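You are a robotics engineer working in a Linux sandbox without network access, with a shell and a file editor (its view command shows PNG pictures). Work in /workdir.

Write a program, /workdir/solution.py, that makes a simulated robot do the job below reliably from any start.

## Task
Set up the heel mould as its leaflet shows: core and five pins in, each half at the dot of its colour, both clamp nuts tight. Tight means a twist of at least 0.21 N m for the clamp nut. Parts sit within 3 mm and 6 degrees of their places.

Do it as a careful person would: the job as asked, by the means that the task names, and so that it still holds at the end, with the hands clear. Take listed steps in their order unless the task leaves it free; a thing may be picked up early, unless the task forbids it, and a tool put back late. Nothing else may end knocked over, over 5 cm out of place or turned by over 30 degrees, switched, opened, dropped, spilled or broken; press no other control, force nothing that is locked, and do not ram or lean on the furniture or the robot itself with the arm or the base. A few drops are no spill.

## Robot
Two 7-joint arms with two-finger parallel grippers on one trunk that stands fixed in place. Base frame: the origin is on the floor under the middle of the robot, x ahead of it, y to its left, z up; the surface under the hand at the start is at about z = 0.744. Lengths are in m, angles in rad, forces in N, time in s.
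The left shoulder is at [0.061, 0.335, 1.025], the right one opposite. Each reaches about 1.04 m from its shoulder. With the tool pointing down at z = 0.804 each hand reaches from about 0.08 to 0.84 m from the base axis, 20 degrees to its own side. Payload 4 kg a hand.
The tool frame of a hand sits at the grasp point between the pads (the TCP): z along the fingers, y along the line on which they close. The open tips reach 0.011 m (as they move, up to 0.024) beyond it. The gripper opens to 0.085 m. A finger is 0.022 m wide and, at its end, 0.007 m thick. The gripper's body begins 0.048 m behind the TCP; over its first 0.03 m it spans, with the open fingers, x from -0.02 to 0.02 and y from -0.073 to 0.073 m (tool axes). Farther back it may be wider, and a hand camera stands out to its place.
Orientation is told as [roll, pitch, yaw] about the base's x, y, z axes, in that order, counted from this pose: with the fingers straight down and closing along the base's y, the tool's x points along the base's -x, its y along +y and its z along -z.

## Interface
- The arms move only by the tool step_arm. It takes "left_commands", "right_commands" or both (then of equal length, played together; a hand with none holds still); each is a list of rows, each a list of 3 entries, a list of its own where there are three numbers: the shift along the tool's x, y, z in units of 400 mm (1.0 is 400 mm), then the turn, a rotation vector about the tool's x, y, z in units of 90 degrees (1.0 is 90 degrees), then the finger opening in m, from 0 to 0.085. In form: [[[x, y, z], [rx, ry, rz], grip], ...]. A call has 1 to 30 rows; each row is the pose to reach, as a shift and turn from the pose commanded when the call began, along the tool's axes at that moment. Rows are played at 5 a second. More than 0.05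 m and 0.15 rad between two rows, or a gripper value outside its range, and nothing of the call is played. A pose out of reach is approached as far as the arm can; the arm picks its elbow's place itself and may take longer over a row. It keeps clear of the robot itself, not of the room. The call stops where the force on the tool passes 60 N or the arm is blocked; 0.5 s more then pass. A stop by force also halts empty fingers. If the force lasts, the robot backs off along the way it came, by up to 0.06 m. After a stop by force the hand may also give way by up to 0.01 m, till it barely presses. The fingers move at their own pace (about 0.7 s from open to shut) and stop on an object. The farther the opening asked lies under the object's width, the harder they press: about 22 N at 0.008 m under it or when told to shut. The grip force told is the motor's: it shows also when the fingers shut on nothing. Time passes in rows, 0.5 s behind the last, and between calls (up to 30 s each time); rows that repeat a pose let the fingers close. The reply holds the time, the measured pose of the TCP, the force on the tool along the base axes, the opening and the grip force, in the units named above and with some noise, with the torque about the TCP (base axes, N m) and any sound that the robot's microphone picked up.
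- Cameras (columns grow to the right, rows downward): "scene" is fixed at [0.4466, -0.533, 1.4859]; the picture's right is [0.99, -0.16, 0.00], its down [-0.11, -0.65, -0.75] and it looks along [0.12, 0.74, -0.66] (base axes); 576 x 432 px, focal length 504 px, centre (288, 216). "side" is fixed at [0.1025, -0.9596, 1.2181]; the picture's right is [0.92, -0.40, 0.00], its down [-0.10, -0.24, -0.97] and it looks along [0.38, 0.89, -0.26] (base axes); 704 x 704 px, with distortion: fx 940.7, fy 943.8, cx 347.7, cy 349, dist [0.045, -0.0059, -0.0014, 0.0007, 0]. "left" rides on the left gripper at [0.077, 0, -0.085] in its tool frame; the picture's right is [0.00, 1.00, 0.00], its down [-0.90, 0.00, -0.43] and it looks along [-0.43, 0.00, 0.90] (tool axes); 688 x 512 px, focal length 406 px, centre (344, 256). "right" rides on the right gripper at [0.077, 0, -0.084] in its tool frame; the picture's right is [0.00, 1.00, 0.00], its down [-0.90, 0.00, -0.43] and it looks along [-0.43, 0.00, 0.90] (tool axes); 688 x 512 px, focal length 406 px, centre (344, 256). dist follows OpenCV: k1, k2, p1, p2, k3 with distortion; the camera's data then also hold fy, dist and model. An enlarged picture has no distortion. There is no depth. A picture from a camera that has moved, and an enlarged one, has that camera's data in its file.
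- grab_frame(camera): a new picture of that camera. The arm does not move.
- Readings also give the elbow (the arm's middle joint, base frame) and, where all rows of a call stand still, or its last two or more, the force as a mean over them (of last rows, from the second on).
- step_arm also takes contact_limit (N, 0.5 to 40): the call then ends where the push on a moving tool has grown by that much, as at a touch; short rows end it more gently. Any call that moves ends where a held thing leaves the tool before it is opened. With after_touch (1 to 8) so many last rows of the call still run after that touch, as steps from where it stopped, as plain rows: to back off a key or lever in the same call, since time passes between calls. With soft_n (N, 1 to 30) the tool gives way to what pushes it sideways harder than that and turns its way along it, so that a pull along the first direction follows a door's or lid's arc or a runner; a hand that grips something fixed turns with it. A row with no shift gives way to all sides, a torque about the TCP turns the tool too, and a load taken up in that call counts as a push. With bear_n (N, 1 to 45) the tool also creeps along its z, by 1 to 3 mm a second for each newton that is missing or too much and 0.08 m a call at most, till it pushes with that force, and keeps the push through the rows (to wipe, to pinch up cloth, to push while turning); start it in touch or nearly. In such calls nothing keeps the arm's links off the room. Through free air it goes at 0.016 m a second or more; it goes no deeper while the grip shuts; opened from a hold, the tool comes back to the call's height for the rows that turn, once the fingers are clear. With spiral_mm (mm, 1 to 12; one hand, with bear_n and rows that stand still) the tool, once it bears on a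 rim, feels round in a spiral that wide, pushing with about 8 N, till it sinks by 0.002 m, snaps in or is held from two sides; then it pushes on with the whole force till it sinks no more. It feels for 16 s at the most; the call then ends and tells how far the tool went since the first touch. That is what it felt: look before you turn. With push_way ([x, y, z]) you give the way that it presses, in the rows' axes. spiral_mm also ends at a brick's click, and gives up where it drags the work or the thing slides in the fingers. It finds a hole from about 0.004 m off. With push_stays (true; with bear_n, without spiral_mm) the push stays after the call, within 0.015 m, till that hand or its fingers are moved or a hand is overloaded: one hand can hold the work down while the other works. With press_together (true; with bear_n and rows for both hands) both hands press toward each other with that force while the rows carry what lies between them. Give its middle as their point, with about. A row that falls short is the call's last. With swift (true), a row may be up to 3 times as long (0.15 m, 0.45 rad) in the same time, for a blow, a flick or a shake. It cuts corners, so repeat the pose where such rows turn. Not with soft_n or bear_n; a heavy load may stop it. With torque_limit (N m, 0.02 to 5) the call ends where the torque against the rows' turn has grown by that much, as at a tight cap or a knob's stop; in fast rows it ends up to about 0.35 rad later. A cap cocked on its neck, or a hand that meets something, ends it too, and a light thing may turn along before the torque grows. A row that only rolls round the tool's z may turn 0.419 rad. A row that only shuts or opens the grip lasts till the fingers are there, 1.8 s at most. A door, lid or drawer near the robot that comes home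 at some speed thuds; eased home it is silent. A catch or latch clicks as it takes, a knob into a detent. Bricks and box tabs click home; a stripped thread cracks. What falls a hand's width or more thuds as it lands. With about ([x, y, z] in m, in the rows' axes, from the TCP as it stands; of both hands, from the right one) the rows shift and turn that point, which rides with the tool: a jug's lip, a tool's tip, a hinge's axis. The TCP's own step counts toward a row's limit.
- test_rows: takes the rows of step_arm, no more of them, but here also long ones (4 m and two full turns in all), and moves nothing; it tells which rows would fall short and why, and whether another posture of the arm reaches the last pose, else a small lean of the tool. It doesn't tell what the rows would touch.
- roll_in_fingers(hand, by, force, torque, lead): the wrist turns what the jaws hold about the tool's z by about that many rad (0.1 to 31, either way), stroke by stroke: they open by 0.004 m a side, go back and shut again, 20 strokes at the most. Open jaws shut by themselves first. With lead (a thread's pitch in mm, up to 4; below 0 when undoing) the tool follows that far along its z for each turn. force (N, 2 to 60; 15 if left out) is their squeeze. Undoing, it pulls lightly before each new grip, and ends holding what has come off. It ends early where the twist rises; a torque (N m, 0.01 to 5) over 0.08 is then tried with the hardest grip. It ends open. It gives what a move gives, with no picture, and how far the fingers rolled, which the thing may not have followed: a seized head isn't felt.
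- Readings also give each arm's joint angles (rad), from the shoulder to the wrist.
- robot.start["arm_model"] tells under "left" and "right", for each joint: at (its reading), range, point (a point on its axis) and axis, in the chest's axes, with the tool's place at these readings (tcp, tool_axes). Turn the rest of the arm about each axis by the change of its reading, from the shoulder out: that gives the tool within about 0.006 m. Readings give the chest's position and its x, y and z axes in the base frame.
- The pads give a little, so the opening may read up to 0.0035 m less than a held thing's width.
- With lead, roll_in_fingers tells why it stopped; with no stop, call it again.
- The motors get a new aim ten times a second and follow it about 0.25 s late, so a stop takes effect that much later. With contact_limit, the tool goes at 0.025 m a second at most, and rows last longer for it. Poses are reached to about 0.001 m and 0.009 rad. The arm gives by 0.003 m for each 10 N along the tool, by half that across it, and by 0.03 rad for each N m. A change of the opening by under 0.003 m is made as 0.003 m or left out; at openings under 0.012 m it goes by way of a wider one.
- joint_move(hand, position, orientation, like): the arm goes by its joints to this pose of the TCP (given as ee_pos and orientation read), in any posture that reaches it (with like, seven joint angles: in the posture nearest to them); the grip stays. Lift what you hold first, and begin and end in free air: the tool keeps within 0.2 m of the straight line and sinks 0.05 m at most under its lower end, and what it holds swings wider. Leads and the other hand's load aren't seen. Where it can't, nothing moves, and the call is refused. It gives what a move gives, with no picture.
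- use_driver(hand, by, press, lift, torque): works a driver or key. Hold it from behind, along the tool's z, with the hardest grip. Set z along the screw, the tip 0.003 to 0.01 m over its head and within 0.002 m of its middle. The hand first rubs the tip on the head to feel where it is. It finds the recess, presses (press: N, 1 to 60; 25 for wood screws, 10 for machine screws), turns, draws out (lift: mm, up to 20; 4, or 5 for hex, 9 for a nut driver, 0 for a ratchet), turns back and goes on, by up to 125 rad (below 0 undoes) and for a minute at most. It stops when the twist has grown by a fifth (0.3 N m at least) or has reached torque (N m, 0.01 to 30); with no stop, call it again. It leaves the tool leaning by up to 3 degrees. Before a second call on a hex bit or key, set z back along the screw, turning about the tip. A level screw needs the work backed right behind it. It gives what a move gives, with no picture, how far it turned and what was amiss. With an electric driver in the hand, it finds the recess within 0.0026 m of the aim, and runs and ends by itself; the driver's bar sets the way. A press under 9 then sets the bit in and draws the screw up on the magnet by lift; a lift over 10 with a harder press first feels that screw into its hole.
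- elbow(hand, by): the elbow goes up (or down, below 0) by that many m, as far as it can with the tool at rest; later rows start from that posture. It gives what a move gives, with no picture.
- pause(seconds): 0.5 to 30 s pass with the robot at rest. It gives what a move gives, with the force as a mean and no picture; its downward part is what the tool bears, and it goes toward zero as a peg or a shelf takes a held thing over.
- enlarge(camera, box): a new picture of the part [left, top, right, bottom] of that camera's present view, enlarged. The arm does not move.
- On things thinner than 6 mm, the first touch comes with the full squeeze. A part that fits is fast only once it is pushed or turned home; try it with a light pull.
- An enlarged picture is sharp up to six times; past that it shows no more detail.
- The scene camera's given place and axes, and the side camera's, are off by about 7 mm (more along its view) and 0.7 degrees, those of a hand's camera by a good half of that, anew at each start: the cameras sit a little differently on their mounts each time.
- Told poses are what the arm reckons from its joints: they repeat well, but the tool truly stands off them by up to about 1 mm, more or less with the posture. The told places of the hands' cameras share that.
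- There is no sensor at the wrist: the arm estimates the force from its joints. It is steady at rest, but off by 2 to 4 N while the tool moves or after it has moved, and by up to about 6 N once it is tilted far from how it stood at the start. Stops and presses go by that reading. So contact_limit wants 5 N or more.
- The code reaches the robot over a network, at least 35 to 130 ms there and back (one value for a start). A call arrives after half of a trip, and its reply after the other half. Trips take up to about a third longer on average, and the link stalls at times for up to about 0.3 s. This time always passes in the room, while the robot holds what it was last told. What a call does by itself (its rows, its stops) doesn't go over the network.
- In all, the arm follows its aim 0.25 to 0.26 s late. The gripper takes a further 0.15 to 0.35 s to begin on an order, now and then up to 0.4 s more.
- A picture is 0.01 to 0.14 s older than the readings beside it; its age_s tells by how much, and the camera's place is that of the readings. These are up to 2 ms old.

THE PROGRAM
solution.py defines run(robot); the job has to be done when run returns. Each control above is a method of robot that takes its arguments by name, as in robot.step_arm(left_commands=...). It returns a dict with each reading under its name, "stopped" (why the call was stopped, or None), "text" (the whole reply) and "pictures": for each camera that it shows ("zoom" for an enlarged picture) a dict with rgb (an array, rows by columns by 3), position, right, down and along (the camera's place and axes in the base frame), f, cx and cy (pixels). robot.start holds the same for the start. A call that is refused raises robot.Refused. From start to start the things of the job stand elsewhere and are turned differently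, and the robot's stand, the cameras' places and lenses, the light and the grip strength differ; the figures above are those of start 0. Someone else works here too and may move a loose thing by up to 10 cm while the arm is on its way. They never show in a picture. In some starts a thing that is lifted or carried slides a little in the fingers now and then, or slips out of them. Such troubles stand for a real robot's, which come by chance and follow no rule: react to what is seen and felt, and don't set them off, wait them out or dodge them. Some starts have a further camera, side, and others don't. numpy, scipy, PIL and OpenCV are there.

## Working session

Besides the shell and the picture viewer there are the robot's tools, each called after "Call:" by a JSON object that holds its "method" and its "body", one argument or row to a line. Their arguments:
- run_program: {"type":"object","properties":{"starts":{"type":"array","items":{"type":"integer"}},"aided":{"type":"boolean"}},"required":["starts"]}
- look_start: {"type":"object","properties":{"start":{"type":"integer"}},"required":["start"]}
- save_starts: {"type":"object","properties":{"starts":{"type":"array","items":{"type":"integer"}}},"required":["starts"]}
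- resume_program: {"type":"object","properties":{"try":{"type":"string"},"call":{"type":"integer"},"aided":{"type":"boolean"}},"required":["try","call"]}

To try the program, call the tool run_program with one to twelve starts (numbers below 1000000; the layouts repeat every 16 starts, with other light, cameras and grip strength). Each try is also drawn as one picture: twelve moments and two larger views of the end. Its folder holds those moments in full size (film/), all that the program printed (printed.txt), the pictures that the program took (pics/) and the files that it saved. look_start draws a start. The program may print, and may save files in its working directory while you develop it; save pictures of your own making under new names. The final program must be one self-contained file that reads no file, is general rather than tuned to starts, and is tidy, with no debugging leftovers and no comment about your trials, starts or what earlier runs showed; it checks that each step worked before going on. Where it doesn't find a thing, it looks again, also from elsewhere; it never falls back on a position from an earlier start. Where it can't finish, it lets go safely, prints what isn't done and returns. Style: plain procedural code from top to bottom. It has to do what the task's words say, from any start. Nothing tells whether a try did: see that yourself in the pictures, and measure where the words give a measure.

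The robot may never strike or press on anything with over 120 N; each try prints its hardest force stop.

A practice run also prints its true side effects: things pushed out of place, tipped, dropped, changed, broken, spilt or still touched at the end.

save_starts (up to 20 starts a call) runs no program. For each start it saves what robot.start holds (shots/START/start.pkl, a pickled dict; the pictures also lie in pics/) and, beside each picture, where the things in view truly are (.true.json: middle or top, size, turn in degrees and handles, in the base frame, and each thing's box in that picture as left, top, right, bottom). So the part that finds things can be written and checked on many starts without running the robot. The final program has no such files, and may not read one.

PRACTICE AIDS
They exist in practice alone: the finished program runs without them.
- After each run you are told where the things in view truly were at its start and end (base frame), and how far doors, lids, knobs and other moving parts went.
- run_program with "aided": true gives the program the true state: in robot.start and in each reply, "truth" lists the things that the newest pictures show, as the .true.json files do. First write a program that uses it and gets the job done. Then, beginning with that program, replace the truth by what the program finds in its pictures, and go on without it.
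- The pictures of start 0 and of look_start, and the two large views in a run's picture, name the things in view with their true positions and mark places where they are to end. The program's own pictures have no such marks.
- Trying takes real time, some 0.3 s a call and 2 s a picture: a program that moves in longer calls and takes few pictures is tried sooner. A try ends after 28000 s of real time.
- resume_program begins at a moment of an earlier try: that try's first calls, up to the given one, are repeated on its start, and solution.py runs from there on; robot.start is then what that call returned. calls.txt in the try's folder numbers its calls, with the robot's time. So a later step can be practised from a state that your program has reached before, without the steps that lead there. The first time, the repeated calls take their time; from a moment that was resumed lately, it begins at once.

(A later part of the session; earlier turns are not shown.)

```bash
cd /workdir && cat src/d_sight.py
```

```text
# ---------------------------------------------------------------- finding things

BENCH_HEIGHT = 0.744
STATION_END = 0.55
CELL = 5 * MM


def look(job, arm, point=None, radius=0.0):
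    """A view from the arm's camera, enlarged to show that radius around a point if one is given."""
    if point is not None:
        camera = Record(pose=arm.tool @ arm.mount @ arm.correction, f=arm.f, centre=arm.size / 2)
        share = max(2 * radius / pixel_size(camera, point) / arm.size[1], 1 / 6)
        if share < 0.9:
            size = np.rint(share * arm.size)
            corner = np.clip(np.rint(project(camera, point) - size / 2), 0, arm.size - size)
            reply = job.robot.enlarge(camera=arm.hand, box=[int(v) for v in (*corner, *(corner + size))])
            return view_of(reply["pictures"]["zoom"], arm, arm.width)
    return view_of(job.robot.grab_frame(camera=arm.hand)["pictures"][arm.hand], arm, arm.width)


def overhead(arm, point, way, distance=0.42, slant=0.0):
    """A pose from which the camera looks down on a point; it rides on the outer side if way is 1."""
    return within_reach(arm, gazing(arm, point, distance, way * arm.side * 90 * DEG, slant))


def find_base(job):
    """Look for the base plate from where the hands are, then from over the bench."""
    moves = [(arm, arm.tool) for arm in job.arms]
    moves += [(arm, overhead(arm, (x, arm.tool[1, 3], job.floor), -1)) for x in (0.6, 0.45) for arm in job.arms]
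    for arm, pose in moves:
        approach(job, arm, pose)
        for score, found in detect(look(job, arm), job.base.shape, job.floor, [], 0.01)[:1]:
            if score > LIKELY:
                job.base.pose = found
                return
    raise Trouble("the base plate is nowhere to be seen")


def calibrate(job, arm):
    """Look at the base plate from all round, to learn how the camera truly sits on the hand."""
    shape, centre = job.base.shape, job.base.pose[:3, 3]
    home = np.arctan2(*(arm.shoulder - centre)[1::-1])
    marks = MM * np.array([(x, y, 0) for x in (-95, 95) for y in (-65, 65)] + [(x, y, 54) for x, y in STUDS])
    sightings, spread = [], [0.01] * 3 + [0.02] * 3
    for bearing, aside, back in ((-50, 0, 28), (-135, -18, 5), (135, 0, -8), (50, 18, 5)):
        lean = yawed(home) @ pose_of(turn=(aside * DEG, back * DEG, 0))
        approach(job, arm, within_reach(arm, pose_of(centre) @ lean
                                      @ gazing(arm, (0, 0, 0), 0.29, bearing * DEG, 15 * DEG, -10 * DEG)))
        view = look(job, arm)
        starts = (slide(view, shape, raised(job.base.pose, 0.012 * z), [], 0.04)[1] for z, in nearest_first(2))
        score, pose = best_fit([view], shape, (fit([view], shape, start, [], spread, 6 * MM) for start in starts),
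                               [], spread, 2 * MM)
        if score > LIKELY:
            sightings.append((view, project(view, apply(pose, marks))))
    if len(sightings) < 3:
        raise Trouble(f"the {arm.hand} camera can't make out the base plate")

    def unpacked(values):
        return pose_of(values[:3], values[3:6]), job.base.pose @ pose_of(values[6:9], values[9] * UP)

    def misfit(values):
        correction, base = unpacked(values)
        for view, _ in sightings:
            view.pose = view.told @ correction
        return np.concatenate([(project(view, apply(base, marks)) - pixels).ravel() for view, pixels in sightings]
                              + [30 * values[:6]])

    arm.correction, base = unpacked(least_squares(misfit, np.zeros(10), loss="soft_l1", x_scale=0.01).x)
    return base


def notice(job, arm, view, things):
    """Look for the things in the arm's present view, enlarging whatever may be one of them."""
    for thing in things:
        shape, others = thing.shape if thing.last_pose is None else tumbled(thing.shape), bodies(job, thing)
        for score, pose in detect(view, shape, job.floor, others)[:3]:
            if thing.score < SURE and score > max(0.25, thing.score - 0.25):
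                spot = apply(pose, shape.anchor[0])
                score, pose = match(look(job, arm, spot, 2 * shape.radius), shape, spot, job.floor, others)
                if score > max(thing.score, LIKELY):
                    thing.score, thing.pose = score, pose
    view.responses.clear()


def bench_grid(height):
    x, y = np.mgrid[0.2:1.1:CELL, -0.7:0.7:CELL]
    return np.stack([x, y, np.full_like(x, height)], axis=-1)


def clutter_in(job, views):
    """Points over whatever else stands on the bench.

    Small things are taken as 5 cm high, large ones as rising steeply away from the robot, like the leaflet.
    """
    grid = bench_grid(job.floor)
    bare, known = np.zeros((2, *grid.shape[:2]), bool)
    for view in views:
        pixels = project(view, grid)
        seen = in_picture(view, pixels) & ~sample(grown(silhouette(view, [(view.fingers, view.tool)]), 8), pixels)
        bare |= seen & sample(cv2.medianBlur(mask_of(view, "bench").astype(np.uint8), 7) > 0, pixels)
        known |= seen & sample(grown(silhouette(view, bodies(job)), 2), pixels)
    covered = ~bare & ~known & (np.cumsum(bare, axis=0) > 4)
    covered = cv2.morphologyEx(covered.astype(np.uint8), cv2.MORPH_OPEN, disc(3))
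    _, labels, figures, _ = cv2.connectedComponentsWithStats(covered)
    large = (covered > 0) & (figures[labels, cv2.CC_STAT_AREA] * CELL ** 2 > 0.02)
    ramp = np.minimum(1.9 * CELL * np.cumsum(np.cumsum(large, axis=0) > 0, axis=0), 0.3)
    heights = np.maximum(ramp, 0.05 * ((covered > 0) & ~large))
    tops = (grid + heights[..., None] * UP)[:, ::2][(heights[:, ::2] > 0) & (heights[:, ::2] < 0.3)]
    ends = grid[::3][abs(abs(outward(job, job.arms[0], grid[::3])) - STATION_END) < CELL / 2]
    walls = [ends + height * UP for height in np.arange(0, 0.5, 0.02)]
    return np.vstack([tops, *walls]), grid[~grown(~bare & ~known, 6)]


def missing(job, score=LIKELY):
    """The things to look for on the bench, apart from the pins, which are too small to be told by their edges."""
    return [thing for thing in job.things if not thing.seated and thing.score < score and thing.name != "pin"]


def visit(job, station):
    """The view from one of the stations over the bench. The first one is kept as well, to tell changes by."""
    make_way(job, station.arm)
    approach(job, station.arm, station.pose)
    set_fingers(job, station.arm, FULL_OPENING)
    station.views[1:] = [look(job, station.arm)]
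    return station.views[-1]


def survey(job):
    """Go over the whole bench with both cameras, for the parts and for whatever else stands there."""
    job.stations = []
    for arm in job.arms[::-1]:
        for ahead, out, way in ((0.1, 0.08, -1), (-0.04, 0.06, -1), (-0.02, 0.25, -1), (-0.02, 0.3, 1)):
            point = job.base.pose[:3, 3] + (ahead, arm.side * out, -PLATE_HEIGHT)
            job.stations.append(Record(arm=arm, point=point, pose=overhead(arm, point, way), views=[]))
            notice(job, arm, visit(job, job.stations[-1]), missing(job, SURE))
    job.clutter, job.room = clutter_in(job, [station.views[0] for station in job.stations])


def rack_seats(job):
    """The poses of pins in those holes of the rack in which none is known to stand."""
    seats = [job.rack.pose @ pose_of(MM * np.r_[hole, 5]) for hole in RACK_HOLES if job.rack.pose is not None]
    pins = [pose for shape, pose in bodies(job) if shape is SHAPES["pin"]]
    return [seat for seat in seats if all(length((pin - seat)[:3, 3]) > 5 * MM for pin in pins)]


def fingers_in(views):
    return [(view.fingers, view.tool) for view in views]


def views_of_mould(job, point, radius):
    """Both cameras' views of a place at the mould, each set right by the base plate that it shows."""
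    views = [look(job, arm, point, 0.085) for arm in job.arms]
    loads = [(arm.load.shape, held_pose(arm)) for arm in job.arms if arm.load is not None]
    others = bodies(job, job.base) + fingers_in(views) + loads
    for i, arm in enumerate(job.arms):
        sight = (job.base.pose - views[i].pose)[:3, 3]
        seen, axes = job.base.pose, shifted(views[i].pose, sight)
        for span in (0.014 * length(sight), 2 * MM):
            seen = fit([views[i]], job.base.shape, seen, others, [span, span, 0.7 * MM] + [0.001] * 3, span, axes)
        if radius < 0.03:
            views[i] = look(job, arm, point, radius + 0.015)
        views[i].pose, views[i].tool = job.base.pose @ inverse(seen) @ [views[i].pose, views[i].tool]
    return views


def joint_rating(views, shape, pose, others):
    scores, shares = np.transpose([rating(view, shape, pose, others) for view in views])
    return scores @ shares / max(shares.sum(), 0.3)


def nearest_first(*limits):
    """All rows of whole numbers within these limits either way, the smallest first."""
    return sorted(product(*(range(-limit, limit + 1) for limit in limits)), key=length)


def best_fit(views, shape, guesses, others, spread, span, axes=None):
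    """The (score, pose) of the fit from the first guess, unless that is in doubt and another is clearly better."""
    found, others = [], others + fingers_in(views)
    for guess in guesses:
        pose = fit(views, shape, guess, others, spread, span, axes)
        found.append((joint_rating(views, shape, pose, others), pose))
        if found[-1][0] > SURE + 0.1 * (len(found) > 1):
            break
    return max(found, key=lambda entry: entry[0] + 0.08 * (entry is found[0]))


def poses_at(thing, place):
    """How a part may sit at a place: home, higher or a little tipped, and a pin also jammed in its hole's mouth."""
    if thing.name == "clamp nut":
        return [raised(place, z * MM) @ yawed(turn * DEG) for z in range(0, 10, 2) for turn in range(0, 51, 13)]
    poses = [raised(place, 2 * MM * z) @ pose_of(turn=np.array([x, y, 0]) * 2 * MM / thing.shape.radius)
             for x, y, z in nearest_first(1, 2 if thing.shape.turns else 1, 4) if z >= 0]
    if thing.name == "pin":
        poses += [place @ pose_of(11 * MM * UP, np.r_[tilt, 0] * DEG) @ pose_of(-depth * MM * UP)
                  for lean, depth in ((15, 7), (22, 5), (30, 3)) for tilt in circle(lean, corners=lean)]
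    return poses


def inspect(job, thing, place):
    """Look for a part at a place on the mould or in the rack. Tells whether it is there."""
    views = views_of_mould(job, apply(place, thing.shape.middle), thing.shape.radius)
    spread = [MM] * 3 + [max(0.02, 0.8 * MM / thing.shape.radius)] * 2 + [0.04]
    score, pose = best_fit(views, thing.shape, poses_at(thing, place), bodies(job, thing), spread, 1.5 * MM)
    if score > LIKELY:
        thing.score, thing.pose = score, pose
    return score > LIKELY


def lookalikes(thing):
    """A thing's pose, and those that look the same from above: a half on its edge turned round, a nut rolled on."""
    if thing.shape.dots and abs(thing.pose[2, 2]) < 0.5:
        return [thing.pose, turned(thing.pose, middle_of(thing), np.pi)]
    if thing.name == "clamp nut" and abs(thing.pose[2, 2]) < 0.9:
        return [thing.pose @ yawed(turn * 10 * DEG) for turn, in nearest_first(2)]
    return [thing.pose]


def confirm(job, arm, thing):
    """Measure a thing's place anew, as it may have been moved. Tells whether it is still there."""
    view, others = look(job, arm, middle_of(thing), thing.shape.radius + 0.02), bodies(job, thing)
    shifts = np.array([pose_of((2.5 * MM * x, 2.5 * MM * y, 0)) for x, y in nearest_first(1, 1)])
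    spread = level_spread(thing.shape, tilt=1e-4 if abs(thing.pose[2, :3]).max() > 0.998 else 0.05)
    thing.score, pose = ranked(best_fit([view], thing.shape, shifts @ pose, others, spread, 2.5 * MM)
                               for pose in lookalikes(thing))[0]
    if thing.score > LIKELY:
        thing.pose = pose
    else:
        forget(thing)
    return thing.pose is not None


def look_down(job, point, distance, slant=0.0):
    """Bring a camera over a point. Gives its arm."""
    arm = max(job.arms, key=lambda arm: outward(job, arm, point))
    way = 1 if outward(job, arm, point) > 0.25 else -1
    make_way(job, arm)
    approach(job, arm, overhead(arm, np.r_[point[:2], job.floor], way, distance, slant))
    set_fingers(job, arm, FULL_OPENING)
    return arm


def loose_things(job):
    return [thing for thing in job.things if not thing.seated and thing.pose is not None and thing.name != "pin"]


def look_around(job, point):
    """Look down on a place: check the loose things round it, and look for all that are missing."""
    arm = look_down(job, point, 0.42, 20 * DEG)
    for thing in loose_things(job):
        if length((middle_of(thing) - point)[:2]) < 0.1 + thing.shape.radius / 2:
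            confirm(job, arm, thing)
    notice(job, arm, look(job, arm), missing(job))


def comb_bench(job, thing, point):
    """Visit the stations, those near the point first, till the thing is found."""
    for station in sorted(job.stations, key=lambda station: (-outward(job, station.arm, point),
                                                             length(station.point - point))):
        if thing.score < GOOD:
            notice(job, station.arm, visit(job, station), [thing])


def count_pins(job):
    """See which holes of the rack still hold a pin."""
    pins = [pin for pin in named(job, "pin") if not pin.seated]
    for pin in pins:
        forget(pin)
    stand_back(job)
    for seat in rack_seats(job):
        if pins and inspect(job, pins[-1], seat):
            pins.pop()


def height_map(job, *left_out):
    """The height of whatever else is known to stand on the bench, in cells of 2 mm."""
    heights = np.full((800, 700), job.floor, np.float32)
    points = obstacles(job, *left_out)
    columns, rows = np.clip(np.rint(cell_of(points)), 0, (699, 799)).astype(int).T
    np.maximum.at(heights, (rows, columns), points[:, 2])
    return cv2.erode(cv2.dilate(heights, None), None)


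def cell_of(points):
    return (points[..., :2] + (0, 0.8)) / (2 * MM)


def settled(heights, shape, pose):
    """The pose in which a part comes to lie if it is let down here, or None if it would tumble on."""
    for _ in range(3):
        middle, points = apply(pose, shape.middle), apply(pose, shape.skin[shape.normals @ pose[2, :3] < -0.4])
        depths = np.c_[(points - middle)[:, :2], sample(heights, cell_of(points)) - points[:, 2]]
        planes = ConvexHull(np.vstack([depths, -UP]), qhull_options="QJ").equations
        planes = planes[planes[:, 2] > 1e-3]
        plane = planes[np.argmax(planes[:, 3] / planes[:, 2])]
        if plane[2] < 0.7:
            return None
        turn = np.cross(UP, plane[:3])
        pose = pose_of(middle - plane[3] / plane[2] * UP, turn) @ shifted(pose, -middle)
        if length(turn) < 0.03:
            break
    return pose


def settled_guesses(job, thing, views, centre):
    """The likeliest of the poses in which a part would settle at the spots round the centre."""
    shape, heights, others = tumbled(thing.shape), height_map(job, thing), bodies(job, thing)
    coloured = grown(mask_of(views[0], shape.colour), 0.012 / pixel_size(views[0], centre))
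    trials = [pose for tilt in shape.tilts for pose in trial_poses(shape, tilt) if shape.radius < 0.06
              or any(close_to(pose, twin, np.inf, 60 * DEG) for twin in twins(shape, thing.last_pose))]

    def nudged(pose, span):
        pose = settled(heights, shape, pose)
        if pose is None:
            return 0.0, None
        return slide(views[0], shape, pose, bodies_near(others, pose[:3, 3], shape.radius + 0.01), span)

    spots = [centre + (0.016 * x, 0.016 * y, 0) for x, y in nearest_first(6, 6) if np.hypot(x, y) < 6.4]
    guesses = [nudged(shifted(pose, spot), 0.009) for spot in spots for pose in trials
               if sample(coloured, project(views[0], apply(pose, shape.corners) + spot)).mean() > 0.9]
    guesses = ranked(nudged(pose, 0.004) for likeness, pose in ranked(guesses)[:200] if likeness > 0)
    return [pose for likeness, pose in guesses[:50] if likeness > 0]


def propped_guesses(job, thing, views, centre):
    """Poses at any slant in which a small part best fills a patch of its colour in all the views."""
    shape, sides = thing.shape, []
    if shape.radius > 0.03:
        return []
    for view in views:
        unexplained = ~grown(silhouette(view, bodies(job, thing)), 2)
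        sides.append((view, np.where(mask_of(view, shape.colour), 0.3 + 0.7 * unexplained, -1)))

    def filling(pose):
        return sum(worth[silhouette(view, [(shape, pose)])].sum() for view, worth in sides), pose

    spots = centre + 4 * MM * np.array(nearest_first(12, 12, 8))
    glow = sum(sample(cv2.GaussianBlur(worth, (0, 0), 0.007 / pixel_size(view, centre)), project(view, spots))
               for view, worth in sides)
    guesses = [filling(pose_of(spots[glow.argmax()], turn) @ pose_of(-shape.skin.mean(0)))
               for turn in Rotation.random(3000).as_rotvec()]
    return [pose for _, pose in ranked(guesses)[:50]]


def find_fallen(job, thing, point):
    """Look from three sides for a part that may have come down on other things, near a point."""
    centre = np.r_[point[:2], job.floor + 0.02]
    arm, radius = look_down(job, centre, 0.42), 0.09 + thing.shape.radius
    views, home = [look(job, arm, centre, radius)], np.arctan2(*(arm.shoulder - centre)[1::-1])
    for bearing in (home - 65 * DEG, home + 65 * DEG):
        approach(job, arm, within_reach(arm, gazing(arm, centre, 0.34, bearing, 28 * DEG)))
        views.append(look(job, arm, centre, radius))
    shape, others, spread = thing.shape, bodies(job, thing), [3 * MM] * 3 + [0.05, 0.05, 0.1]
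    for guesses in (settled_guesses, propped_guesses):
        for guess in guesses(job, thing, views, centre) if thing.score < GOOD else ():
            score, pose = best_fit(views, shape, [guess], others, spread, 2 * MM + 2 * grain_of(shape))
            score *= colouring(views[0], shape, pose, others)
            if score > max(thing.score, LIKELY):
                thing.score, thing.pose = score, pose


def pin_at(middle, way):
    """The pose of a pin whose top points that way."""
    return pointing(middle, way) @ pose_of(-SHAPES["pin"].middle)


def trace_pin(job, pin, middle, way):
    """Measure a lying pin by the gleam along its back, which ends sharply at its foot and fades at its top."""
    view = look(job, look_down(job, middle, 0.27), middle, 0.03)
    across, along = np.mgrid[-35:36, -140:141] * 0.2 * MM
    for turn in range(-15, 16):
        ahead = apply(yawed(turn * DEG), way)
        grid = middle + along[..., None] * ahead + across[..., None] * unit(np.cross(UP, ahead))
        strip = sample(view.image[..., 2], project(view, grid))
        ridge = np.maximum(strip - np.maximum(np.roll(strip, 8, axis=0), np.roll(strip, -8, axis=0)), 0)
        _, score, _, (x, y) = cv2.minMaxLoc(cv2.blur(ridge / (ridge + 20), (143, 3))[10:-10, 80:-80])
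        if score > max(pin.score, GOOD):
            slopes = np.gradient(strip[y + 5:y + 16, x:x + 161].mean(axis=0))
            foot_first = slopes[:20].max() > -slopes[-20:].min()
            pin.score, pin.pose = score, pin_at(grid[y + 10, x + 80], ahead if foot_first else -ahead)


def now_and_then(job, station):
    """A station's latest picture, its first one laid over that, and the pixels free of fingers and moved parts."""
    first, view = station.views[0], station.views[-1]
    corners = np.float32(list(product(*zip((0, 0), view.size))))
    there = project(first, np.array([unproject(view, corner, job.floor + 0.01) for corner in corners]))
    then = cv2.warpPerspective(first.image, cv2.getPerspectiveTransform(np.float32(there), corners),
                               view.size, flags=cv2.INTER_CUBIC, borderMode=cv2.BORDER_REPLICATE)
    moved = bodies(job, *[thing for thing in job.things if thing.last_pose is None], *missing(job, GOOD))
    return view.image, then, ~grown(silhouette(view, moved + fingers_in([view])), 3)


def greatest_change(job, shape):
    """The point where the stations newly show the most of a part's colour."""
    grid, evidence = bench_grid(job.floor + 0.025), 0
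    for station in job.stations:
        view, (now, then, free) = station.views[-1], now_and_then(job, station)
        changed = length(now - then * np.median(now / (then + 1))) > 40
        pixels = project(view, grid)
        evidence += sample(changed & free & mask_of(view, shape.colour), pixels) & in_picture(view, pixels)
    x, y = cv2.minMaxLoc(cv2.GaussianBlur(np.float32(evidence), (0, 0), 0.5 * shape.radius / CELL))[3]
    return grid[y, x]


def streaks(job, station):
    """How much each pixel of a station's latest view newly shows something thin, from 0 to 1."""
    *images, free = now_and_then(job, station)
    now, then = (image - cv2.medianBlur(image.clip(0, 255).astype(np.uint8), 13) for image in images)
    change = np.min([length(now)] + [length(now - np.roll(then, shift, (0, 1))) for shift in nearest_first(1, 1)], 0)
    return np.tanh(np.maximum(change - 5, 0) / 25) * free


def stray_lines(job, pin):
    """Lines of a pin's length that the stations newly show, as (score, middle, way), the plainest first."""
    views, marks = zip(*[(station.views[-1], streaks(job, station)) for station in job.stations])

    def evidence(points):
        pixels = [project(view, points) for view in views]
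        return sum((sample(mark, spots) * in_picture(view, spots)).mean(axis=1)
                   * np.sqrt(length(spots[:, 0] - spots[:, -1]) / 30 + 0.15)
                   for view, mark, spots in zip(views, marks, pixels))

    heights = height_map(job, pin)
    rows, columns = np.indices(heights.shape).reshape(2, -1)
    feet = np.c_[2 * MM * columns, 2 * MM * rows - 0.8, heights.ravel() + 2 * MM]
    ways = np.array([(np.cos(yaw) * np.cos(rise), np.sin(yaw) * np.cos(rise), np.sin(rise))
                     for rise in np.arange(0, 91, 10) * DEG for yaw in np.arange(0, 360, 4) * DEG])
    lines, apart = [], []
    for foot in feet[np.argsort(-evidence(feet[:, None]))[:400]]:
        points = foot + ways[:, None] * np.linspace(0, 27 * MM, 14)[:, None]
        in_the_open = (points[..., 2] > sample(heights, cell_of(points))).mean(axis=1)
        scores = evidence(points) * in_the_open ** 2 * (1 + 0.15 * (ways[:, 2] == 0))
        lines.append((scores.max(), points[scores.argmax()].mean(axis=0), ways[scores.argmax()]))
    for score, middle, way in ranked(lines):
        if all(length(middle - other) > 0.02 for _, other, _ in apart):
            apart.append((score, middle, way))
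    return apart


def find_stray_pin(job, pin):
    """Go over the bench for a pin that has fallen. One that seems to lie or to stand is checked."""
    for station in job.stations:
        visit(job, station)
    for score, middle, way in stray_lines(job, pin)[:4]:
        if pin.pose is None and way[2] < 0.4 and score > 0.8:
            trace_pin(job, pin, middle, way)
        if pin.pose is None and way[2] > 0.8 and score > 0.8:
            stand_back(job)
            inspect(job, pin, pose_of(np.r_[middle[:2], job.floor]))
        if pin.pose is None and score > 1.7:
            pin.score, pin.pose = LIKELY, pin_at(middle, way)


def seek(job, thing, goal):
    """Find a thing again: at its place, near where it was last, or anywhere on the bench."""
    last = apply(goal if thing.last_pose is None else thing.last_pose, thing.shape.middle)
    if thing.last_pose is not None and length((last - apply(goal, thing.shape.middle))[:2]) < 0.03:
        stand_back(job)
        if inspect(job, thing, goal):
            return
    if thing.name == "pin":
        look_around(job, last if job.rack.pose is None else middle_of(job.rack))
        comb_bench(job, job.rack, last)
        count_pins(job)
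        if thing.pose is None:
            find_stray_pin(job, thing)
    else:
        look_around(job, last)
        comb_bench(job, thing, last)
        if thing.score < GOOD and thing.last_pose is not None:
            find_fallen(job, thing, greatest_change(job, thing.shape))
            if thing.score < GOOD:
                find_fallen(job, thing, last)
    if thing.pose is None:
        job.things.sort(key=lambda other: other is thing)
        raise Trouble(f"the {thing.name} is nowhere to be seen")
```

```bash
cd /workdir && grep -n -E "^\[(3[5-9][0-9]|4[0-9][0-9]|50[0-9]) " runs/034_start34/log.txt | grep -v -E "^\S+\s+\S+ [<>] " | cut -c1-200 | head -80; cat tmp/sh.py
```

```text
76:[352 423s]  visit 7
77:[352 423s]  LINES [(2.5, [661.0, -113.0, 767.0], 0.0), (1.4, [766.0, -197.0, 774.0], 0.9), (1.3, [875.0, -193.0, 830.0], 0.0)]
78:[353 428s]   < step_arm left hand out of reach, approached as far as the arm can: row 6 (row 6: joint 6 at its end (1 is at the shoulder); short by 0.01 m and 0.14 rad) | None
79:[354 429s]   < step_arm left hand out of reach, approached as far as the arm can: row 2 (row 2: joint 6 at its end (1 is at the shoulder); short by 0.004 m and 0.07 rad) | None
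80:[360 438s]  TRACED 0.81 (674.1 -110.2 766.9 | 171.0 90.0 0.0) err [ 0.3  1.5 -0.1] tilt 90 yaw -79.0
81:[360 438s]  SOUGHT pin 0.81 (674.1 -110.2 766.9 | 171.0 90.0 0.0) err [ 0.3  1.5 -0.1] tilt 90 yaw -79.0
82:[360 438s] PLAN pin right RELAY 0.004 (674.1 -110.2 789.4 | 0.0 0.0 -171.0) (435.0 10.0 767.2 | -0.0 -0.0 0.0)
83:[373 473s]  picked 0.004 0.004 20.3
84:[381 488s]  lowered (0.3 1.2 0.1 | 0.0 0.0 -0.2) [0.1, -1.4, 1.2]
85:[398 518s]  TRACED 0.84 (435.0 11.0 744.7 | -0.0 90.0 0.0) err [ 0.   1.  -0.3] tilt 90 yaw 90.0
86:[398 518s] PLAN pin right RELAY 0.004 (463.7 11.0 769.6 | 0.0 -28.0 180.0) (759.6 -220.2 783.0 | 0.0 62.0 -102.3)
87:[413 553s]  picked 0.004 0.004 20.3
88:[424 564s]  load pin 0.89 (0.2 -0.7 -0.4 | 0.2 -0.1 0.9)  err [-0.6 -0.3  0. ] tilt 1 yaw 151.0
89:[426 567s]  steered (-0.0 -0.5 -0.1 | -0.1 -0.2 0.0)
90:[427 569s]  STUCK (-1.3 0.1 4.1 | -0.1 0.4 -0.0) [-1.2, -3.4, 2.2]
91:[432 570s]  load pin 0.79 (0.2 0.3 0.0 | 0.1 -0.3 0.2)  err [-0.2 -0.1 -0.1] tilt 0 yaw 152.0
92:[433 571s]  steered (0.2 0.3 -0.2 | -0.4 -0.2 0.1)
93:[434 572s]  STUCK (-0.7 -0.3 4.6 | -0.3 0.1 0.2) [0.6, -3.6, 2.7]
94:[439 573s]  load pin 0.85 (0.2 -0.1 0.3 | 0.0 0.2 0.0)  err [-0.2  0.3 -0.2] tilt 1 yaw 152.0
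95:[440 574s]  steered (0.3 0.4 0.2 | -0.1 -0.2 0.1)
96:[441 576s]  STUCK (-0.4 -0.4 3.2 | -0.4 0.0 0.1) [0.6, -3.9, 1.6]
97:[446 577s]  load pin 0.85 (1.1 0.2 -0.1 | -0.1 0.2 -0.3)  err [-0.9 -0.4  0.1] tilt 1 yaw 152.0
98:[447 578s]  steered (-0.2 -0.4 -1.4 | 0.2 0.0 -0.2)
99:[448 580s]  STUCK (-0.9 -0.4 5.5 | -0.4 0.3 -0.0) [-0.3, -4.6, 7.0]
100:[449 581s] PRINT the pin won't go in
101:[455 593s]  lowered (0.9 0.6 0.1 | 0.1 0.1 0.0) [3.9, -1.8, -0.8]
102:[462 604s]  TRACED 0.82 (423.6 -149.4 744.7 | -0.0 90.0 0.0) err [-0.4 -0.4 -0.3] tilt 90 yaw 90.0
103:[462 604s] PLAN pin right RELAY 0.004 (452.0 -149.4 769.5 | 0.0 -30.0 180.0) (759.7 -220.1 782.7 | 0.0 60.0 -102.3)
104:[469 628s]  picked 0.004 0.004 20.5
105:[477 635s]  load pin 0.77 (0.3 -0.4 0.1 | -0.2 -0.1 -1.0)  err [-0.7  0.3  0.7] tilt 2 yaw 149.0
106:[478 638s]  steered (0.3 -0.3 -0.7 | 0.1 -0.0 0.3)
107:[479 640s]  STUCK (0.0 1.3 4.3 | 0.1 0.2 0.3) [-1.4, -2.9, 3.4]
108:[484 641s]  load pin 0.88 (0.4 0.2 -0.2 | -0.1 -0.1 -0.3)  err [-0.3 -0.3  0.3] tilt 0 yaw 150.0
109:[485 642s]  steered (-0.2 -0.1 -0.2 | -0.2 0.1 -0.2)
110:[486 643s]  STUCK (-0.8 0.9 4.6 | 0.0 0.4 -0.2) [0.1, -1.5, 4.6]
111:[491 644s]  load pin 0.88 (-0.7 -0.0 -0.3 | 0.1 -0.3 0.6)  err [-0.3 -0.2 -0.3] tilt 2 yaw 149.0
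112:[494 647s]  steered (-0.5 -0.0 -0.3 | 0.1 0.1 0.0)
113:[495 648s]  STUCK (-0.5 0.8 2.8 | 0.3 0.4 -0.1) [-1.2, -2.7, 0.9]
114:[500 650s]  load pin 0.76 (2.2 -0.3 -0.5 | 0.1 -0.3 0.7)  err [-0.2  0.4 -0.2] tilt 1 yaw 150.0
115:[501 652s]  steered (0.5 0.1 0.9 | -0.1 0.0 0.2)
116:[502 653s]  STUCK (0.4 1.1 5.9 | 0.2 0.5 0.1) [0.8, -2.9, 3.6]
117:[503 654s] PRINT the pin won't go in
118:[509 666s]  lowered (0.7 -0.6 0.4 | -0.1 -0.1 0.0) [2.2, -0.8, 0.0]
exec(open('/workdir/tmp/off.py').read())
r=Run(int(sys.argv[1]),int(sys.argv[2])); ims=[]; s=0.6; cols=2; dr=False
for a in sys.argv[3:]:
    if a[0]=='s': s=float(a[1:]); continue
    if a[0]=='c': cols=int(a[1:]); continue
    if a=='d': dr=True; continue
    ns=[int(a)] if '-' not in a else [n for n in sorted(r.frames+r.zooms) if int(a.split('-')[0])<=n<=int(a.split('-')[1])]
    for n in ns:
        j=r.at(n); v=r.view(n); im=draw(v,bodies(j) if dr else []); cv2.putText(im,str(n),(5,25),0,0.9,(0,255,255),2); ims.append(im)
mont(ims,cols,s)
```

```bash
cd /workdir && export OMP_NUM_THREADS=1 OPENBLAS_NUM_THREADS=1 && python3 tmp/sh.py 34 34 420-424 d s0.7 c2; sed -n 1,76p runs/034_start34/log.txt | grep -i -E "rack|PLAN|PRINT" | cut -c1-200
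```

```text
[134 170s] pin rack 0.97 (761.5 -132.4 742.7 | 0.0 0.0 93.0) 
[134 170s] PLAN core left final 0.0254 (469.9 44.8 782.5 | -0.0 -20.0 62.5) (636.9 -132.4 792.9 | -0.0 -20.0 -95.9)
[162 208s] PLAN pin right final 0.004 (764.2 -196.4 793.6 | 0.0 6.0 -177.0) (656.2 -119.0 806.3 | 0.0 6.0 69.1)
[184 250s]  again pin rack 0.99 (0.3 -0.2 0.1 | -0.0 -0.0 -0.3) 
[213 264s] PLAN pin right final 0.004 (757.6 -70.1 794.3 | -0.3 -12.9 62.8) (655.0 -121.0 807.0 | 0.0 -12.0 54.1)
[245 305s] PLAN pin right final 0.004 (759.5 -101.6 794.5 | -0.1 -11.8 62.8) (620.0 -117.4 807.0 | 0.0 -12.0 54.1)
[269 340s]  again pin rack 0.98 (0.1 -0.2 0.1 | -0.0 -0.0 -0.0) 
```

View /workdir/tmp/a.png

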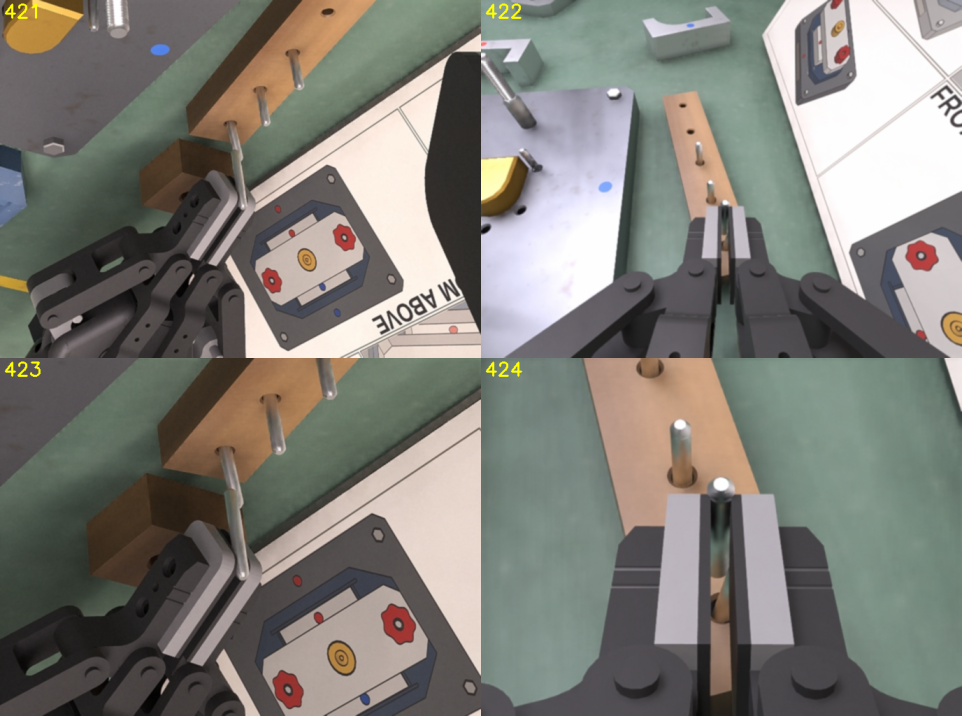

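```bash
cd /workdir && cat tmp/ed.py; cat src/z_debug.py src/hooks.py; cat build.py
```

```text
def sub(p,*pairs):
    p='/workdir/src/'+p if '/' not in p else p
    s=open(p).read()
    for a,b in pairs:
        if isinstance(a,tuple):
            i=s.index(a[0]); j=s.index(a[1],i+1) if a[1] else len(s); s=s[:i]+b+s[j:]
        else:
            assert a in s,(p,a); s=s.replace(a,b)
    open(p,'w').write(s)


# ======== practice-only wrapper
import pickle, time, traceback, sys, warnings; warnings.filterwarnings("ignore","Gimbal")
DBG=Record(log=[],calls=[],truth={},t=0,job=None,n=0,offline=False,views={})
TN={'core':'pocket core','pin':'core pin','red half':'red dot mould half','blue half':'blue dot mould half'}
def log(*a):
    s=f"[{DBG.n} {DBG.t:.0f}s] "+' '.join(str(x) for x in a); DBG.log.append(s)
    if DBG.offline: print(s)
def P(p):
    if p is None: return 'None'
    return '('+' '.join(f'{v:.1f}' for v in p[:3,3]*1e3)+' | '+' '.join(f'{v:.1f}' for v in Rotation.from_matrix(p[:3,:3]).as_euler('xyz',degrees=True))+')'
def ERR(t,pose=None):
    pose=t.pose if pose is None else pose
    T=DBG.truth.get(TN.get(t.name,t.name))
    if not T or pose is None: return ''
    m=apply(pose,t.shape.middle); b=min(T,key=lambda x:length(m-x['centre']))
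    return f"err {np.round((m-b['centre'])*1e3,1)} tilt {b['tilt']} yaw {b['yaw']}"
def MAP(job,name='map.png'):
    im=np.zeros((900,1400,3),np.uint8)
    def put(pts,col=None):
        for x,y,z in pts[np.argsort(pts[:,2])]:
            cv2.circle(im,(int(700-y*1000),int(1100-x*1000)),2,col or (int(min(255,60+(z-job.floor)*700)),)*2+(255,),-1)
    put(job.room,(0,70,0)); put(obstacles(job)); cv2.imwrite(name,im)
class Spy:
    def __init__(s,robot): s.r=robot; s.start=robot.start; s.Refused=robot.Refused; s.note('start',{},robot.start)
    def note(s,name,kw,r):
        DBG.t=r.get('t',DBG.t); DBG.last=r
        tr=r.get('truth')
        if tr and r.get('pictures'):
            tr=tr['things'] if isinstance(tr,dict) else tr
            for n in {t['name'] for t in tr}:
                new=[t for t in tr if t['name']==n]
                DBG.truth[n]=new+[t for t in DBG.truth.get(n,[]) if n in('core pin','clamp nut') and all(length(np.subtract(t['centre'],u['centre']))>0.015 for u in new)]
        if not DBG.offline: DBG.calls.append((name,kw,{**r,'pictures':{c:{k:v for k,v in p.items() if k!='rgb'} for c,p in (r.get('pictures') or {}).items()}}))
        extra=[l for l in r['text'].split('\n') if not l.startswith(('t:','left_','right_','chest','left joints','right joints'))]
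        if extra and name not in('start','grab_frame','enlarge'): log('  <',name,' / '.join(extra)[:400],'|',r['stopped'] and r['stopped'][:60])
    def __getattr__(s,name):
        def f(**kw):
            DBG.n+=1
            try: r=getattr(s.r,name)(**kw)
            except s.Refused as e:
                log('REFUSED',name,e); DBG.calls.append((name,kw,str(e))); raise
            s.note(name,kw,r); return r
        return f
def wrap(name,after=None,before=None):
    g=globals()
    if name not in g: return
    f=g[name]
    def w(*a,**k):
        if before: before(*a,**k)
        r=f(*a,**k)
        if after: after(r,*a,**k)
        return r
    g[name]=w
def _v(r,job,*a,**k):
    r.n=DBG.n; DBG.job=job
    DBG.views[DBG.n]=([{k:v for k,v in vars(t).items() if k!='shape'} for t in job.things],[{**vars(a),'load':a.load and [t is a.load for t in job.things].index(True)} for a in job.arms],dict(DBG.truth))
wrap('look',_v)
exec(HOOKS)
_run=run
def run(robot):
    t0=time.process_time()
    try: _run(Spy(robot))
    except Exception: log('CRASH',' < '.join(f.name+':'+str(f.lineno) for f in traceback.extract_tb(sys.exc_info()[2])[::-1]),repr(sys.exc_info()[1])); print('CRASH',repr(sys.exc_info()[1]))
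    log('cpu',round(time.process_time()-t0))
    if not DBG.offline:
        open('log.txt','w').write('\n'.join(DBG.log)+'\n'); pickle.dump(DBG.calls,open('calls.pkl','wb')); pickle.dump(DBG.views,open('states.pkl','wb'))
def _s(r,*a):
    job=DBG.job
    for t in job.things: log(t.name,round(t.score,2),P(t.pose),ERR(t))
    for t in job.things:
        if t.score<0.7 and t.name not in('pin','base plate'): log('WEAK',t.name,round(t.score,2))
    MAP(job); pickle.dump(Record(things=[(t.name,t.pose,t.score) for t in job.things],clutter=job.clutter,room=job.room,floor=job.floor,arms=job.arms),open('job.pkl','wb'))
wrap('get_bearings',_s)
wrap('calibrate',lambda r,job,arm:log('cal',arm.hand,P(r),P(arm.correction)))
wrap('plan_drag',lambda r,job,t,w:r and log(' DRAG',t.name,r[0].hand,P(r[1]@DOWN),P(r[2][-1]@r[1]@DOWN),'to',P(r[2][-1]@t.pose)))
wrap('plan',lambda m,job,t,s:m and log('PLAN',t.name,m.arm.hand,'final' if m.final else 'RELAY',m.hold.width,P(m.start@m.hold.tool@DOWN),P(m.end@m.hold.tool@DOWN)))
def _b(job,arm,t): DBG.was=t.pose
def _r(r,*a): DBG.rated=r[0]
wrap('rating',_r)
def _f(r,*a): DBG.fit=r
wrap('best_fit',_f)
wrap('confirm',lambda r,job,arm,t:log(' again',t.name,round(DBG.fit[0],2),P(inverse(DBG.was)@t.pose) if r else '()',ERR(t,t.pose if r else DBG.was)),_b)
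wrap('pick',lambda r,job,t,m:log(' picked',m.arm.gripped,m.arm.width,DBG.last[m.arm.hand+'_finger_force']))
def _h(job,arm): DBG.hold=arm.hold
def _ml(r,job,arm):
    pads=pose_of((0,0,tip_reach(arm.width)-.005)); d=inverse(pads)@inverse(arm.hold)@DBG.hold@pads
    log(' load',arm.load.name,round(DBG.fit[0],2),P(d),'' if close_to(d,np.eye(4),.0025,.06) else 'SLID',ERR(arm.load,DBG.fit[1]))
wrap('measure_load',_ml,_h)
wrap('steer',lambda r,job,arm,t:log(' steered',P(inverse(t)@held_pose(arm))))
wrap('lower',lambda r,job,arm,t,*a:log(' lowered' if r<.002 else ' STUCK',P(inverse(t[-1])@held_pose(arm)),DBG.last[arm.hand+'_force']))
wrap('press',lambda r,*a:log(' pressed'))
wrap('inspect',lambda r,job,t,g:log(' inspect',t.name,r and is_over(t,g,.0015),round(DBG.fit[0],2),P(inverse(g)@DBG.fit[1]),ERR(t,DBG.fit[1])))
def print(*a): log('PRINT',*a)
wrap('seek',lambda r,job,t,s:log(' SOUGHT',t.name,round(t.score,2),P(t.pose),ERR(t)),lambda job,t,s:log(' SEEK',t.name,t.last_pose is not None and np.round((t.last_pose[:3,3]-job.floor*UP)*1e3)))
wrap('tighten',lambda r,*a:log(' tight',r))
wrap('find_fallen',lambda r,job,t,p:log(' FALLEN',t.name,round(t.score,2),np.round(p*1e3),t.pose is not None and np.round(middle_of(t)*1e3)))
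import os
wrap('visit',lambda r,job,s:log(' visit',[t is s for t in job.stations].index(True)))
wrap('trace_pin',lambda r,job,t,*a:log(' TRACED',round(t.score,2),P(t.pose),ERR(t)))
wrap('stray_lines',lambda r,*a:log(' LINES',[(round(float(s),1),np.round(m*1e3).tolist(),round(float(w[2]),1)) for s,m,w in r[:3]]))
import sys,glob
s=''.join(open(f).read() for f in sorted(glob.glob('/workdir/src/[a-g]_*.py')))
if 'final' not in sys.argv:
    h=open('/workdir/src/hooks.py').read()
    if 'drop' in sys.argv: h+=f'DROPS={sys.argv[2:] or [""]}\n'+open('/workdir/src/drops.py').read()
    if 'lab' in sys.argv: h+=open('/workdir/src/lab.py').read()
    s+='\nHOOKS='+repr(h)+open('/workdir/src/z_debug.py').read()
open('/workdir/solution.py','w').write(s); compile(s,'solution.py','exec'); print(len(s.split('\n')),'lines')
```

```bash
cd /workdir && cat src/c_motion.py
```

```text
# ---------------------------------------------------------------- moving the arms

UPPER_ARM, FOREARM, WRIST_TO_TCP = 0.4208, 0.3143, 0.3095
LONGEST_SPAN = 0.727
FULL_OPENING = 0.085
CRUISE = 0.095
TOUCH = 10.0


class Trouble(Exception):
    """A step didn't work out; the text says how."""


def tool_in(readings, hand):
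    turn = Rotation.from_euler("xyz", readings[hand + "_orientation"]).as_rotvec()
    return pose_of(readings[hand + "_ee_pos"], turn) @ DOWN


def arm_of(start, hand):
    picture, tool = start["pictures"][hand], tool_in(start, hand)
    joints = np.array(start["arm_model"][hand]["point"]) @ start["chest axes"] + start["chest position"]
    chroma = chroma_of(picture["rgb"][:300].astype(np.float32)).reshape(-1, 2)
    return Record(hand=hand, side=np.sign(joints[0, 1]), shoulder=np.r_[joints[0, :2], joints[1, 2]],
                  tool=tool, aim=tool, elbow=np.array(start[hand + "_elbow"]), joints=start[hand + "_joint angles"],
                  opening=FULL_OPENING, width=start[hand + "_grip_width"],
                  load=None, grip=None, hold=None, gripped=0.0,
                  mount=inverse(tool) @ told_pose(picture), correction=np.eye(4), f=picture["f"],
                  size=np.array(picture["rgb"].shape[1::-1]),
                  bench_chroma=np.median(chroma, axis=0))


def between(a, b, share):
    pose = a @ pose_of(turn=share * turn_between(a, b))
    return shifted(pose, share * (b[:3, 3] - a[:3, 3]))


def close_to(a, b, distance, angle):
    return length(a[:3, 3] - b[:3, 3]) < distance and length(turn_between(a, b)) < angle


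def take_readings(arm, reply, target=None):
    """Note a reply. Rows count from the commanded pose, so that is tracked too, as the arm's aim."""
    arm.tool = tool_in(reply, arm.hand)
    arm.elbow = np.array(reply[arm.hand + "_elbow"])
    arm.joints = reply[arm.hand + "_joint angles"]
    arm.width = reply[arm.hand + "_grip_width"]
    reached = target is not None and not reply["stopped"] and close_to(arm.tool, target, 2.5 * MM, 0.02)
    arm.aim = between(target, arm.tool, 0.3) if reached else arm.tool
    return reply


def named(job, name):
    return [thing for thing in job.things if thing.name == name]


def middle_of(thing):
    return apply(thing.pose, thing.shape.middle)


def is_lying_pin(thing):
    return thing.name == "pin" and abs(thing.pose[2, 2]) < 0.5


def forget(thing):
    if thing.pose is not None:
        thing.last_pose, thing.pose, thing.score = thing.pose, None, 0.0


def lose(thing, how):
    forget(thing)
    raise Trouble(f"the {thing.name} {how}")


def held_pose(arm):
    return arm.tool @ inverse(arm.hold)


def unload(arm):
    thing, arm.load = arm.load, None
    thing.pose = held_pose(arm)
    return thing


def follow(job, arm, poses, pace=0.045, **options):
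    """Go through the poses in straight lines, pace metres a row. Gives why it stopped, or None."""
    while poses:
        steps = []
        for a, b in zip([arm.aim] + poses, poses):
            count = 1 + int(max(length(b[:3, 3] - a[:3, 3]) / pace, length(turn_between(a, b)) / 0.145))
            steps += [between(a, b, (i + 1) / count) for i in range(count)]
        steps, poses = steps[:30], steps[30:]
        rows = [[((inverse(arm.aim) @ step)[:3, 3] / 0.4).tolist(),
                 (turn_between(arm.aim, step) / (90 * DEG)).tolist(), float(arm.opening)] for step in steps]
        reply = take_readings(arm, job.robot.step_arm(**{arm.hand + "_commands": rows}, **options), steps[-1])
        if arm.load is not None and ("left the tool" in reply["text"] or arm.width < arm.gripped / 3):
            lose(unload(arm), "slipped out of the fingers")
        if reply["stopped"]:
            return reply["stopped"]
    return None


def set_fingers(job, arm, opening):
    if opening != arm.opening:
        arm.opening = opening
        follow(job, arm, [arm.aim] * 2)


def posture(arm, tool, elbow=None):
    """The arm's figures for a tool pose, with the elbow at its highest unless it is given."""
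    wrist = tool[:3, 3] - WRIST_TO_TCP * tool[:3, 2]
    span, way = length(wrist - arm.shoulder), unit(wrist - arm.shoulder)
    if elbow is None:
        along = (UPPER_ARM ** 2 - FOREARM ** 2 + span ** 2) / (2 * span)
        elbow = arm.shoulder + along * way + np.sqrt(max(UPPER_ARM ** 2 - along ** 2, 0)) * unit(UP - way * way[2])
    forearm = unit(wrist - elbow)
    hinge = unit(np.cross(elbow - arm.shoulder, forearm))
    twist = np.arctan2(tool[:3, 2] @ hinge, tool[:3, 2] @ np.cross(hinge, forearm))
    x, y, z = forearm @ tool[:3, :3]
    return Record(span=span, way=way, elbow=elbow, twist=twist, bend=np.arccos(z), roll=np.arctan2(y, x))


def strain(arm, tool):
    """0 where the arm is at ease, 1 or so near a limit, infinite beyond one."""
    state = posture(arm, tool)
    slack = np.array([(LONGEST_SPAN - state.span) / 0.03, (state.span - 0.27) / 0.05,
                      (1.97 - state.bend) / 0.2, (state.bend - 0.3) / 0.25,
                      (100 * DEG - abs(state.twist)) / (25 * DEG), (162 * DEG - abs(state.roll)) / (25 * DEG)])
    return (np.maximum(1 - slack, 0) ** 2).sum() if slack.min() >= 0 else np.inf


def within_reach(arm, tool):
    state = posture(arm, tool)
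    return shifted(tool, -max(state.span - LONGEST_SPAN, 0) * 1.1 * state.way * (1, 1, 0))


def swept_boxes(arm):
    """The boxes of the gripper and of what it carries."""
    boxes = gripper_boxes(arm.width)
    if arm.load is None:
        return boxes
    corners = apply(inverse(arm.hold), arm.load.shape.corners)
    return np.vstack([boxes, [[corners.min(0), corners.max(0)]]])


def bodies(job, *left_out):
    """(shape, pose) of every thing whose place is known."""
    return [(thing.shape, thing.pose) for thing in job.things
            if thing.pose is not None and not any(thing is other for other in left_out)]


def obstacles(job, *left_out):
    return np.vstack([job.clutter] + [apply(pose, shape.skin[shape.normals @ pose[2, :3] > -0.5])
                                      for shape, pose in bodies(job, *left_out)])


def swing(arm, corners):
    """Poses through the corners, rolled so that the last joint doesn't run into its stop."""
    felt = posture(arm, arm.tool, arm.elbow).roll
    first = felt + (posture(arm, corners[0]).roll - felt + np.pi) % (2 * np.pi) - np.pi
    last = posture(arm, corners[-1]).roll
    marks = np.array([corner[:3, 2:].T for corner in corners])
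    stages = np.cumsum(np.r_[0, (length(np.diff(marks, axis=0)) / (0.125, 0.042)).max(axis=1) + 0.01])
    count = 2 + int(np.hypot(stages[-1], (last - first) / 0.125))
    path = []
    for share in np.arange(1, count) / count:
        way, place = interp1d(stages, marks, axis=0)(share * stages[-1])
        pose = within_reach(arm, pointing(place, unit(way)))
        path.append(pose @ yawed(posture(arm, pose).roll - first - share * (last - first)))
    return path


def eased(arm, tool):
    """The pose set upright far enough to bend the wrist well; stretched straight, its joints would spin."""
    lean = unit(np.cross(UP, -tool[2, :3])) * np.arccos(np.clip(-tool[2, 2], -1, 1))
    for share in np.linspace(0, 1, 6):
        pose = within_reach(arm, tool @ pose_of(turn=share * lean))
        state = posture(arm, pose)
        if state.bend * np.cos(state.twist) > 0.6:
            break
    return pose


def route(job, arm, target):
    """A way up, across and down that keeps the hand and its load clear of everything known."""
    boxes, points = swept_boxes(arm), obstacles(job, arm.load)
    points = points[points[:, 2] > job.floor + CRUISE - 0.03]

    def aloft(pose):
        return within_reach(arm, raised(pose, max(job.floor + CRUISE - lowest(pose, boxes), 0)))

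    start, end = aloft(arm.aim), aloft(target)
    options = []
    for back in (0.0, 0.05, 0.1, 0.16, 0.24):
        detour = [shifted(between(start, end, share), (-back, 0, 0)) for share in (1 / 3, 2 / 3)]
        detour = [eased(arm, pose) for pose in [start, *detour, end]]
        path = [aloft(pose) for pose in swing(arm, [start, *detour, end])]
        options.append((min(gaps(points, pose, boxes).min() for pose in path) - 0.01 * back, path))
        if options[-1][0] > 0.012:
            break
    return [start, *max(options, key=lambda option: option[0])[1], end, target]


def raise_elbow(job, arm):
    """The elbow swings aside as the wrist rolls. Bring it back up, soon if it swings out, where a wall may be."""
    _, inward, sag = (posture(arm, arm.tool).elbow - arm.elbow) * (1, -arm.side, 1)
    if sag > 0.08 or inward > 0.05:
        take_readings(arm, job.robot.elbow(hand=arm.hand, by=float(max(sag, 0.02))))


def stride(job, arm):
    """How many poses of a route to go before the elbow is checked again: few near the station's end."""
    margin = STATION_END if job.base.pose is None else STATION_END - outward(job, arm, arm.elbow)
    return int(np.clip((margin - 0.07) / 0.03, 2, 8))


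def is_wound_up(arm):
    return max(abs(arm.joints[0]), abs(arm.joints[4])) > 115 * DEG


def unwind(job, arm):
    """Bring an arm whose shoulder or forearm is wound round towards its stop into the ordinary posture."""
    if is_wound_up(arm):
        high = raised(arm.aim, max(job.floor + 0.25 - arm.aim[2, 3], 0))
        follow(job, arm, [high])
        tool = eased(arm, high)
        like = [0.0, 0.4, 0.0, 1.5, 0.0, 1.3, float(np.clip(arm.joints[6], -2.5, 2.5))]
        turn = Rotation.from_matrix((tool @ DOWN)[:3, :3]).as_euler("xyz")
        take_readings(arm, job.robot.joint_move(hand=arm.hand, position=tool[:3, 3].tolist(),
                                                orientation=turn.tolist(), like=like))


def approach(job, arm, target):
    """Move through free air to a pose, or as near to it as the arm can get."""
    for _ in range(3):
        if close_to(arm.tool, target, 3 * MM, 0.02):
            return
        unwind(job, arm)
        poses = route(job, arm, target)
        while poses and not is_wound_up(arm):
            raise_elbow(job, arm)
            count = stride(job, arm)
            if follow(job, arm, poses[:count]):
                raise Trouble(f"the {arm.hand} hand was stopped on its way")
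            poses = poses[count:]


def travel(job, arm, target):
    approach(job, arm, target)
    if not close_to(arm.tool, target, 6 * MM, 0.04):
        raise Trouble(f"the {arm.hand} hand didn't get where it was sent")


def gazing(arm, point, distance, bearing, slant, row=0.0):
    """Tool pose whose camera sees a point from that bearing, slant radians off the vertical.

    row: the angle by which the point lies from the middle of the picture towards the fingers.
    """
    camera = pose_of(point) @ yawed(bearing) @ pose_of(turn=(0, slant, 0)) @ pose_of(distance * UP)
    camera = camera @ DOWN @ yawed(-90 * DEG) @ pose_of(turn=(row, 0, 0))
    return camera @ inverse(arm.mount)


def outward(job, arm, points):
    """How far points lie from the mould along the bench, towards the arm's own side."""
    along = job.base.pose[:3, np.argmax(abs(job.base.pose[1, :2]))]
    return (points - job.base.pose[:3, 3]) @ along * np.sign(along[1]) * arm.side


def stand_by(job, arm, clear_of=None):
    """Wait on the arm's own side with the camera on the mould, or farther out, clear of a point."""
    post = gazing(arm, job.base.pose[:3, 3], 0.48, arm.side * 112 * DEG, 53 * DEG, 8 * DEG)
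    if clear_of is not None and outward(job, arm, clear_of) > 0.07:
        post = shifted(post, (0, 0.07 * arm.side, 0))
    approach(job, arm, post)
    set_fingers(job, arm, FULL_OPENING)


def stand_back(job):
    """Take both hands away from the work to where they see it, the lower one first."""
    for arm in sorted(job.arms, key=lambda arm: arm.tool[2, 3]):
        stand_by(job, arm)


def make_way(job, arm, point=None):
    """Send the other arm aside, so that this one can work at the point or at the mould."""
    for other in job.arms:
        if other is not arm:
            stand_by(job, other, point)
```

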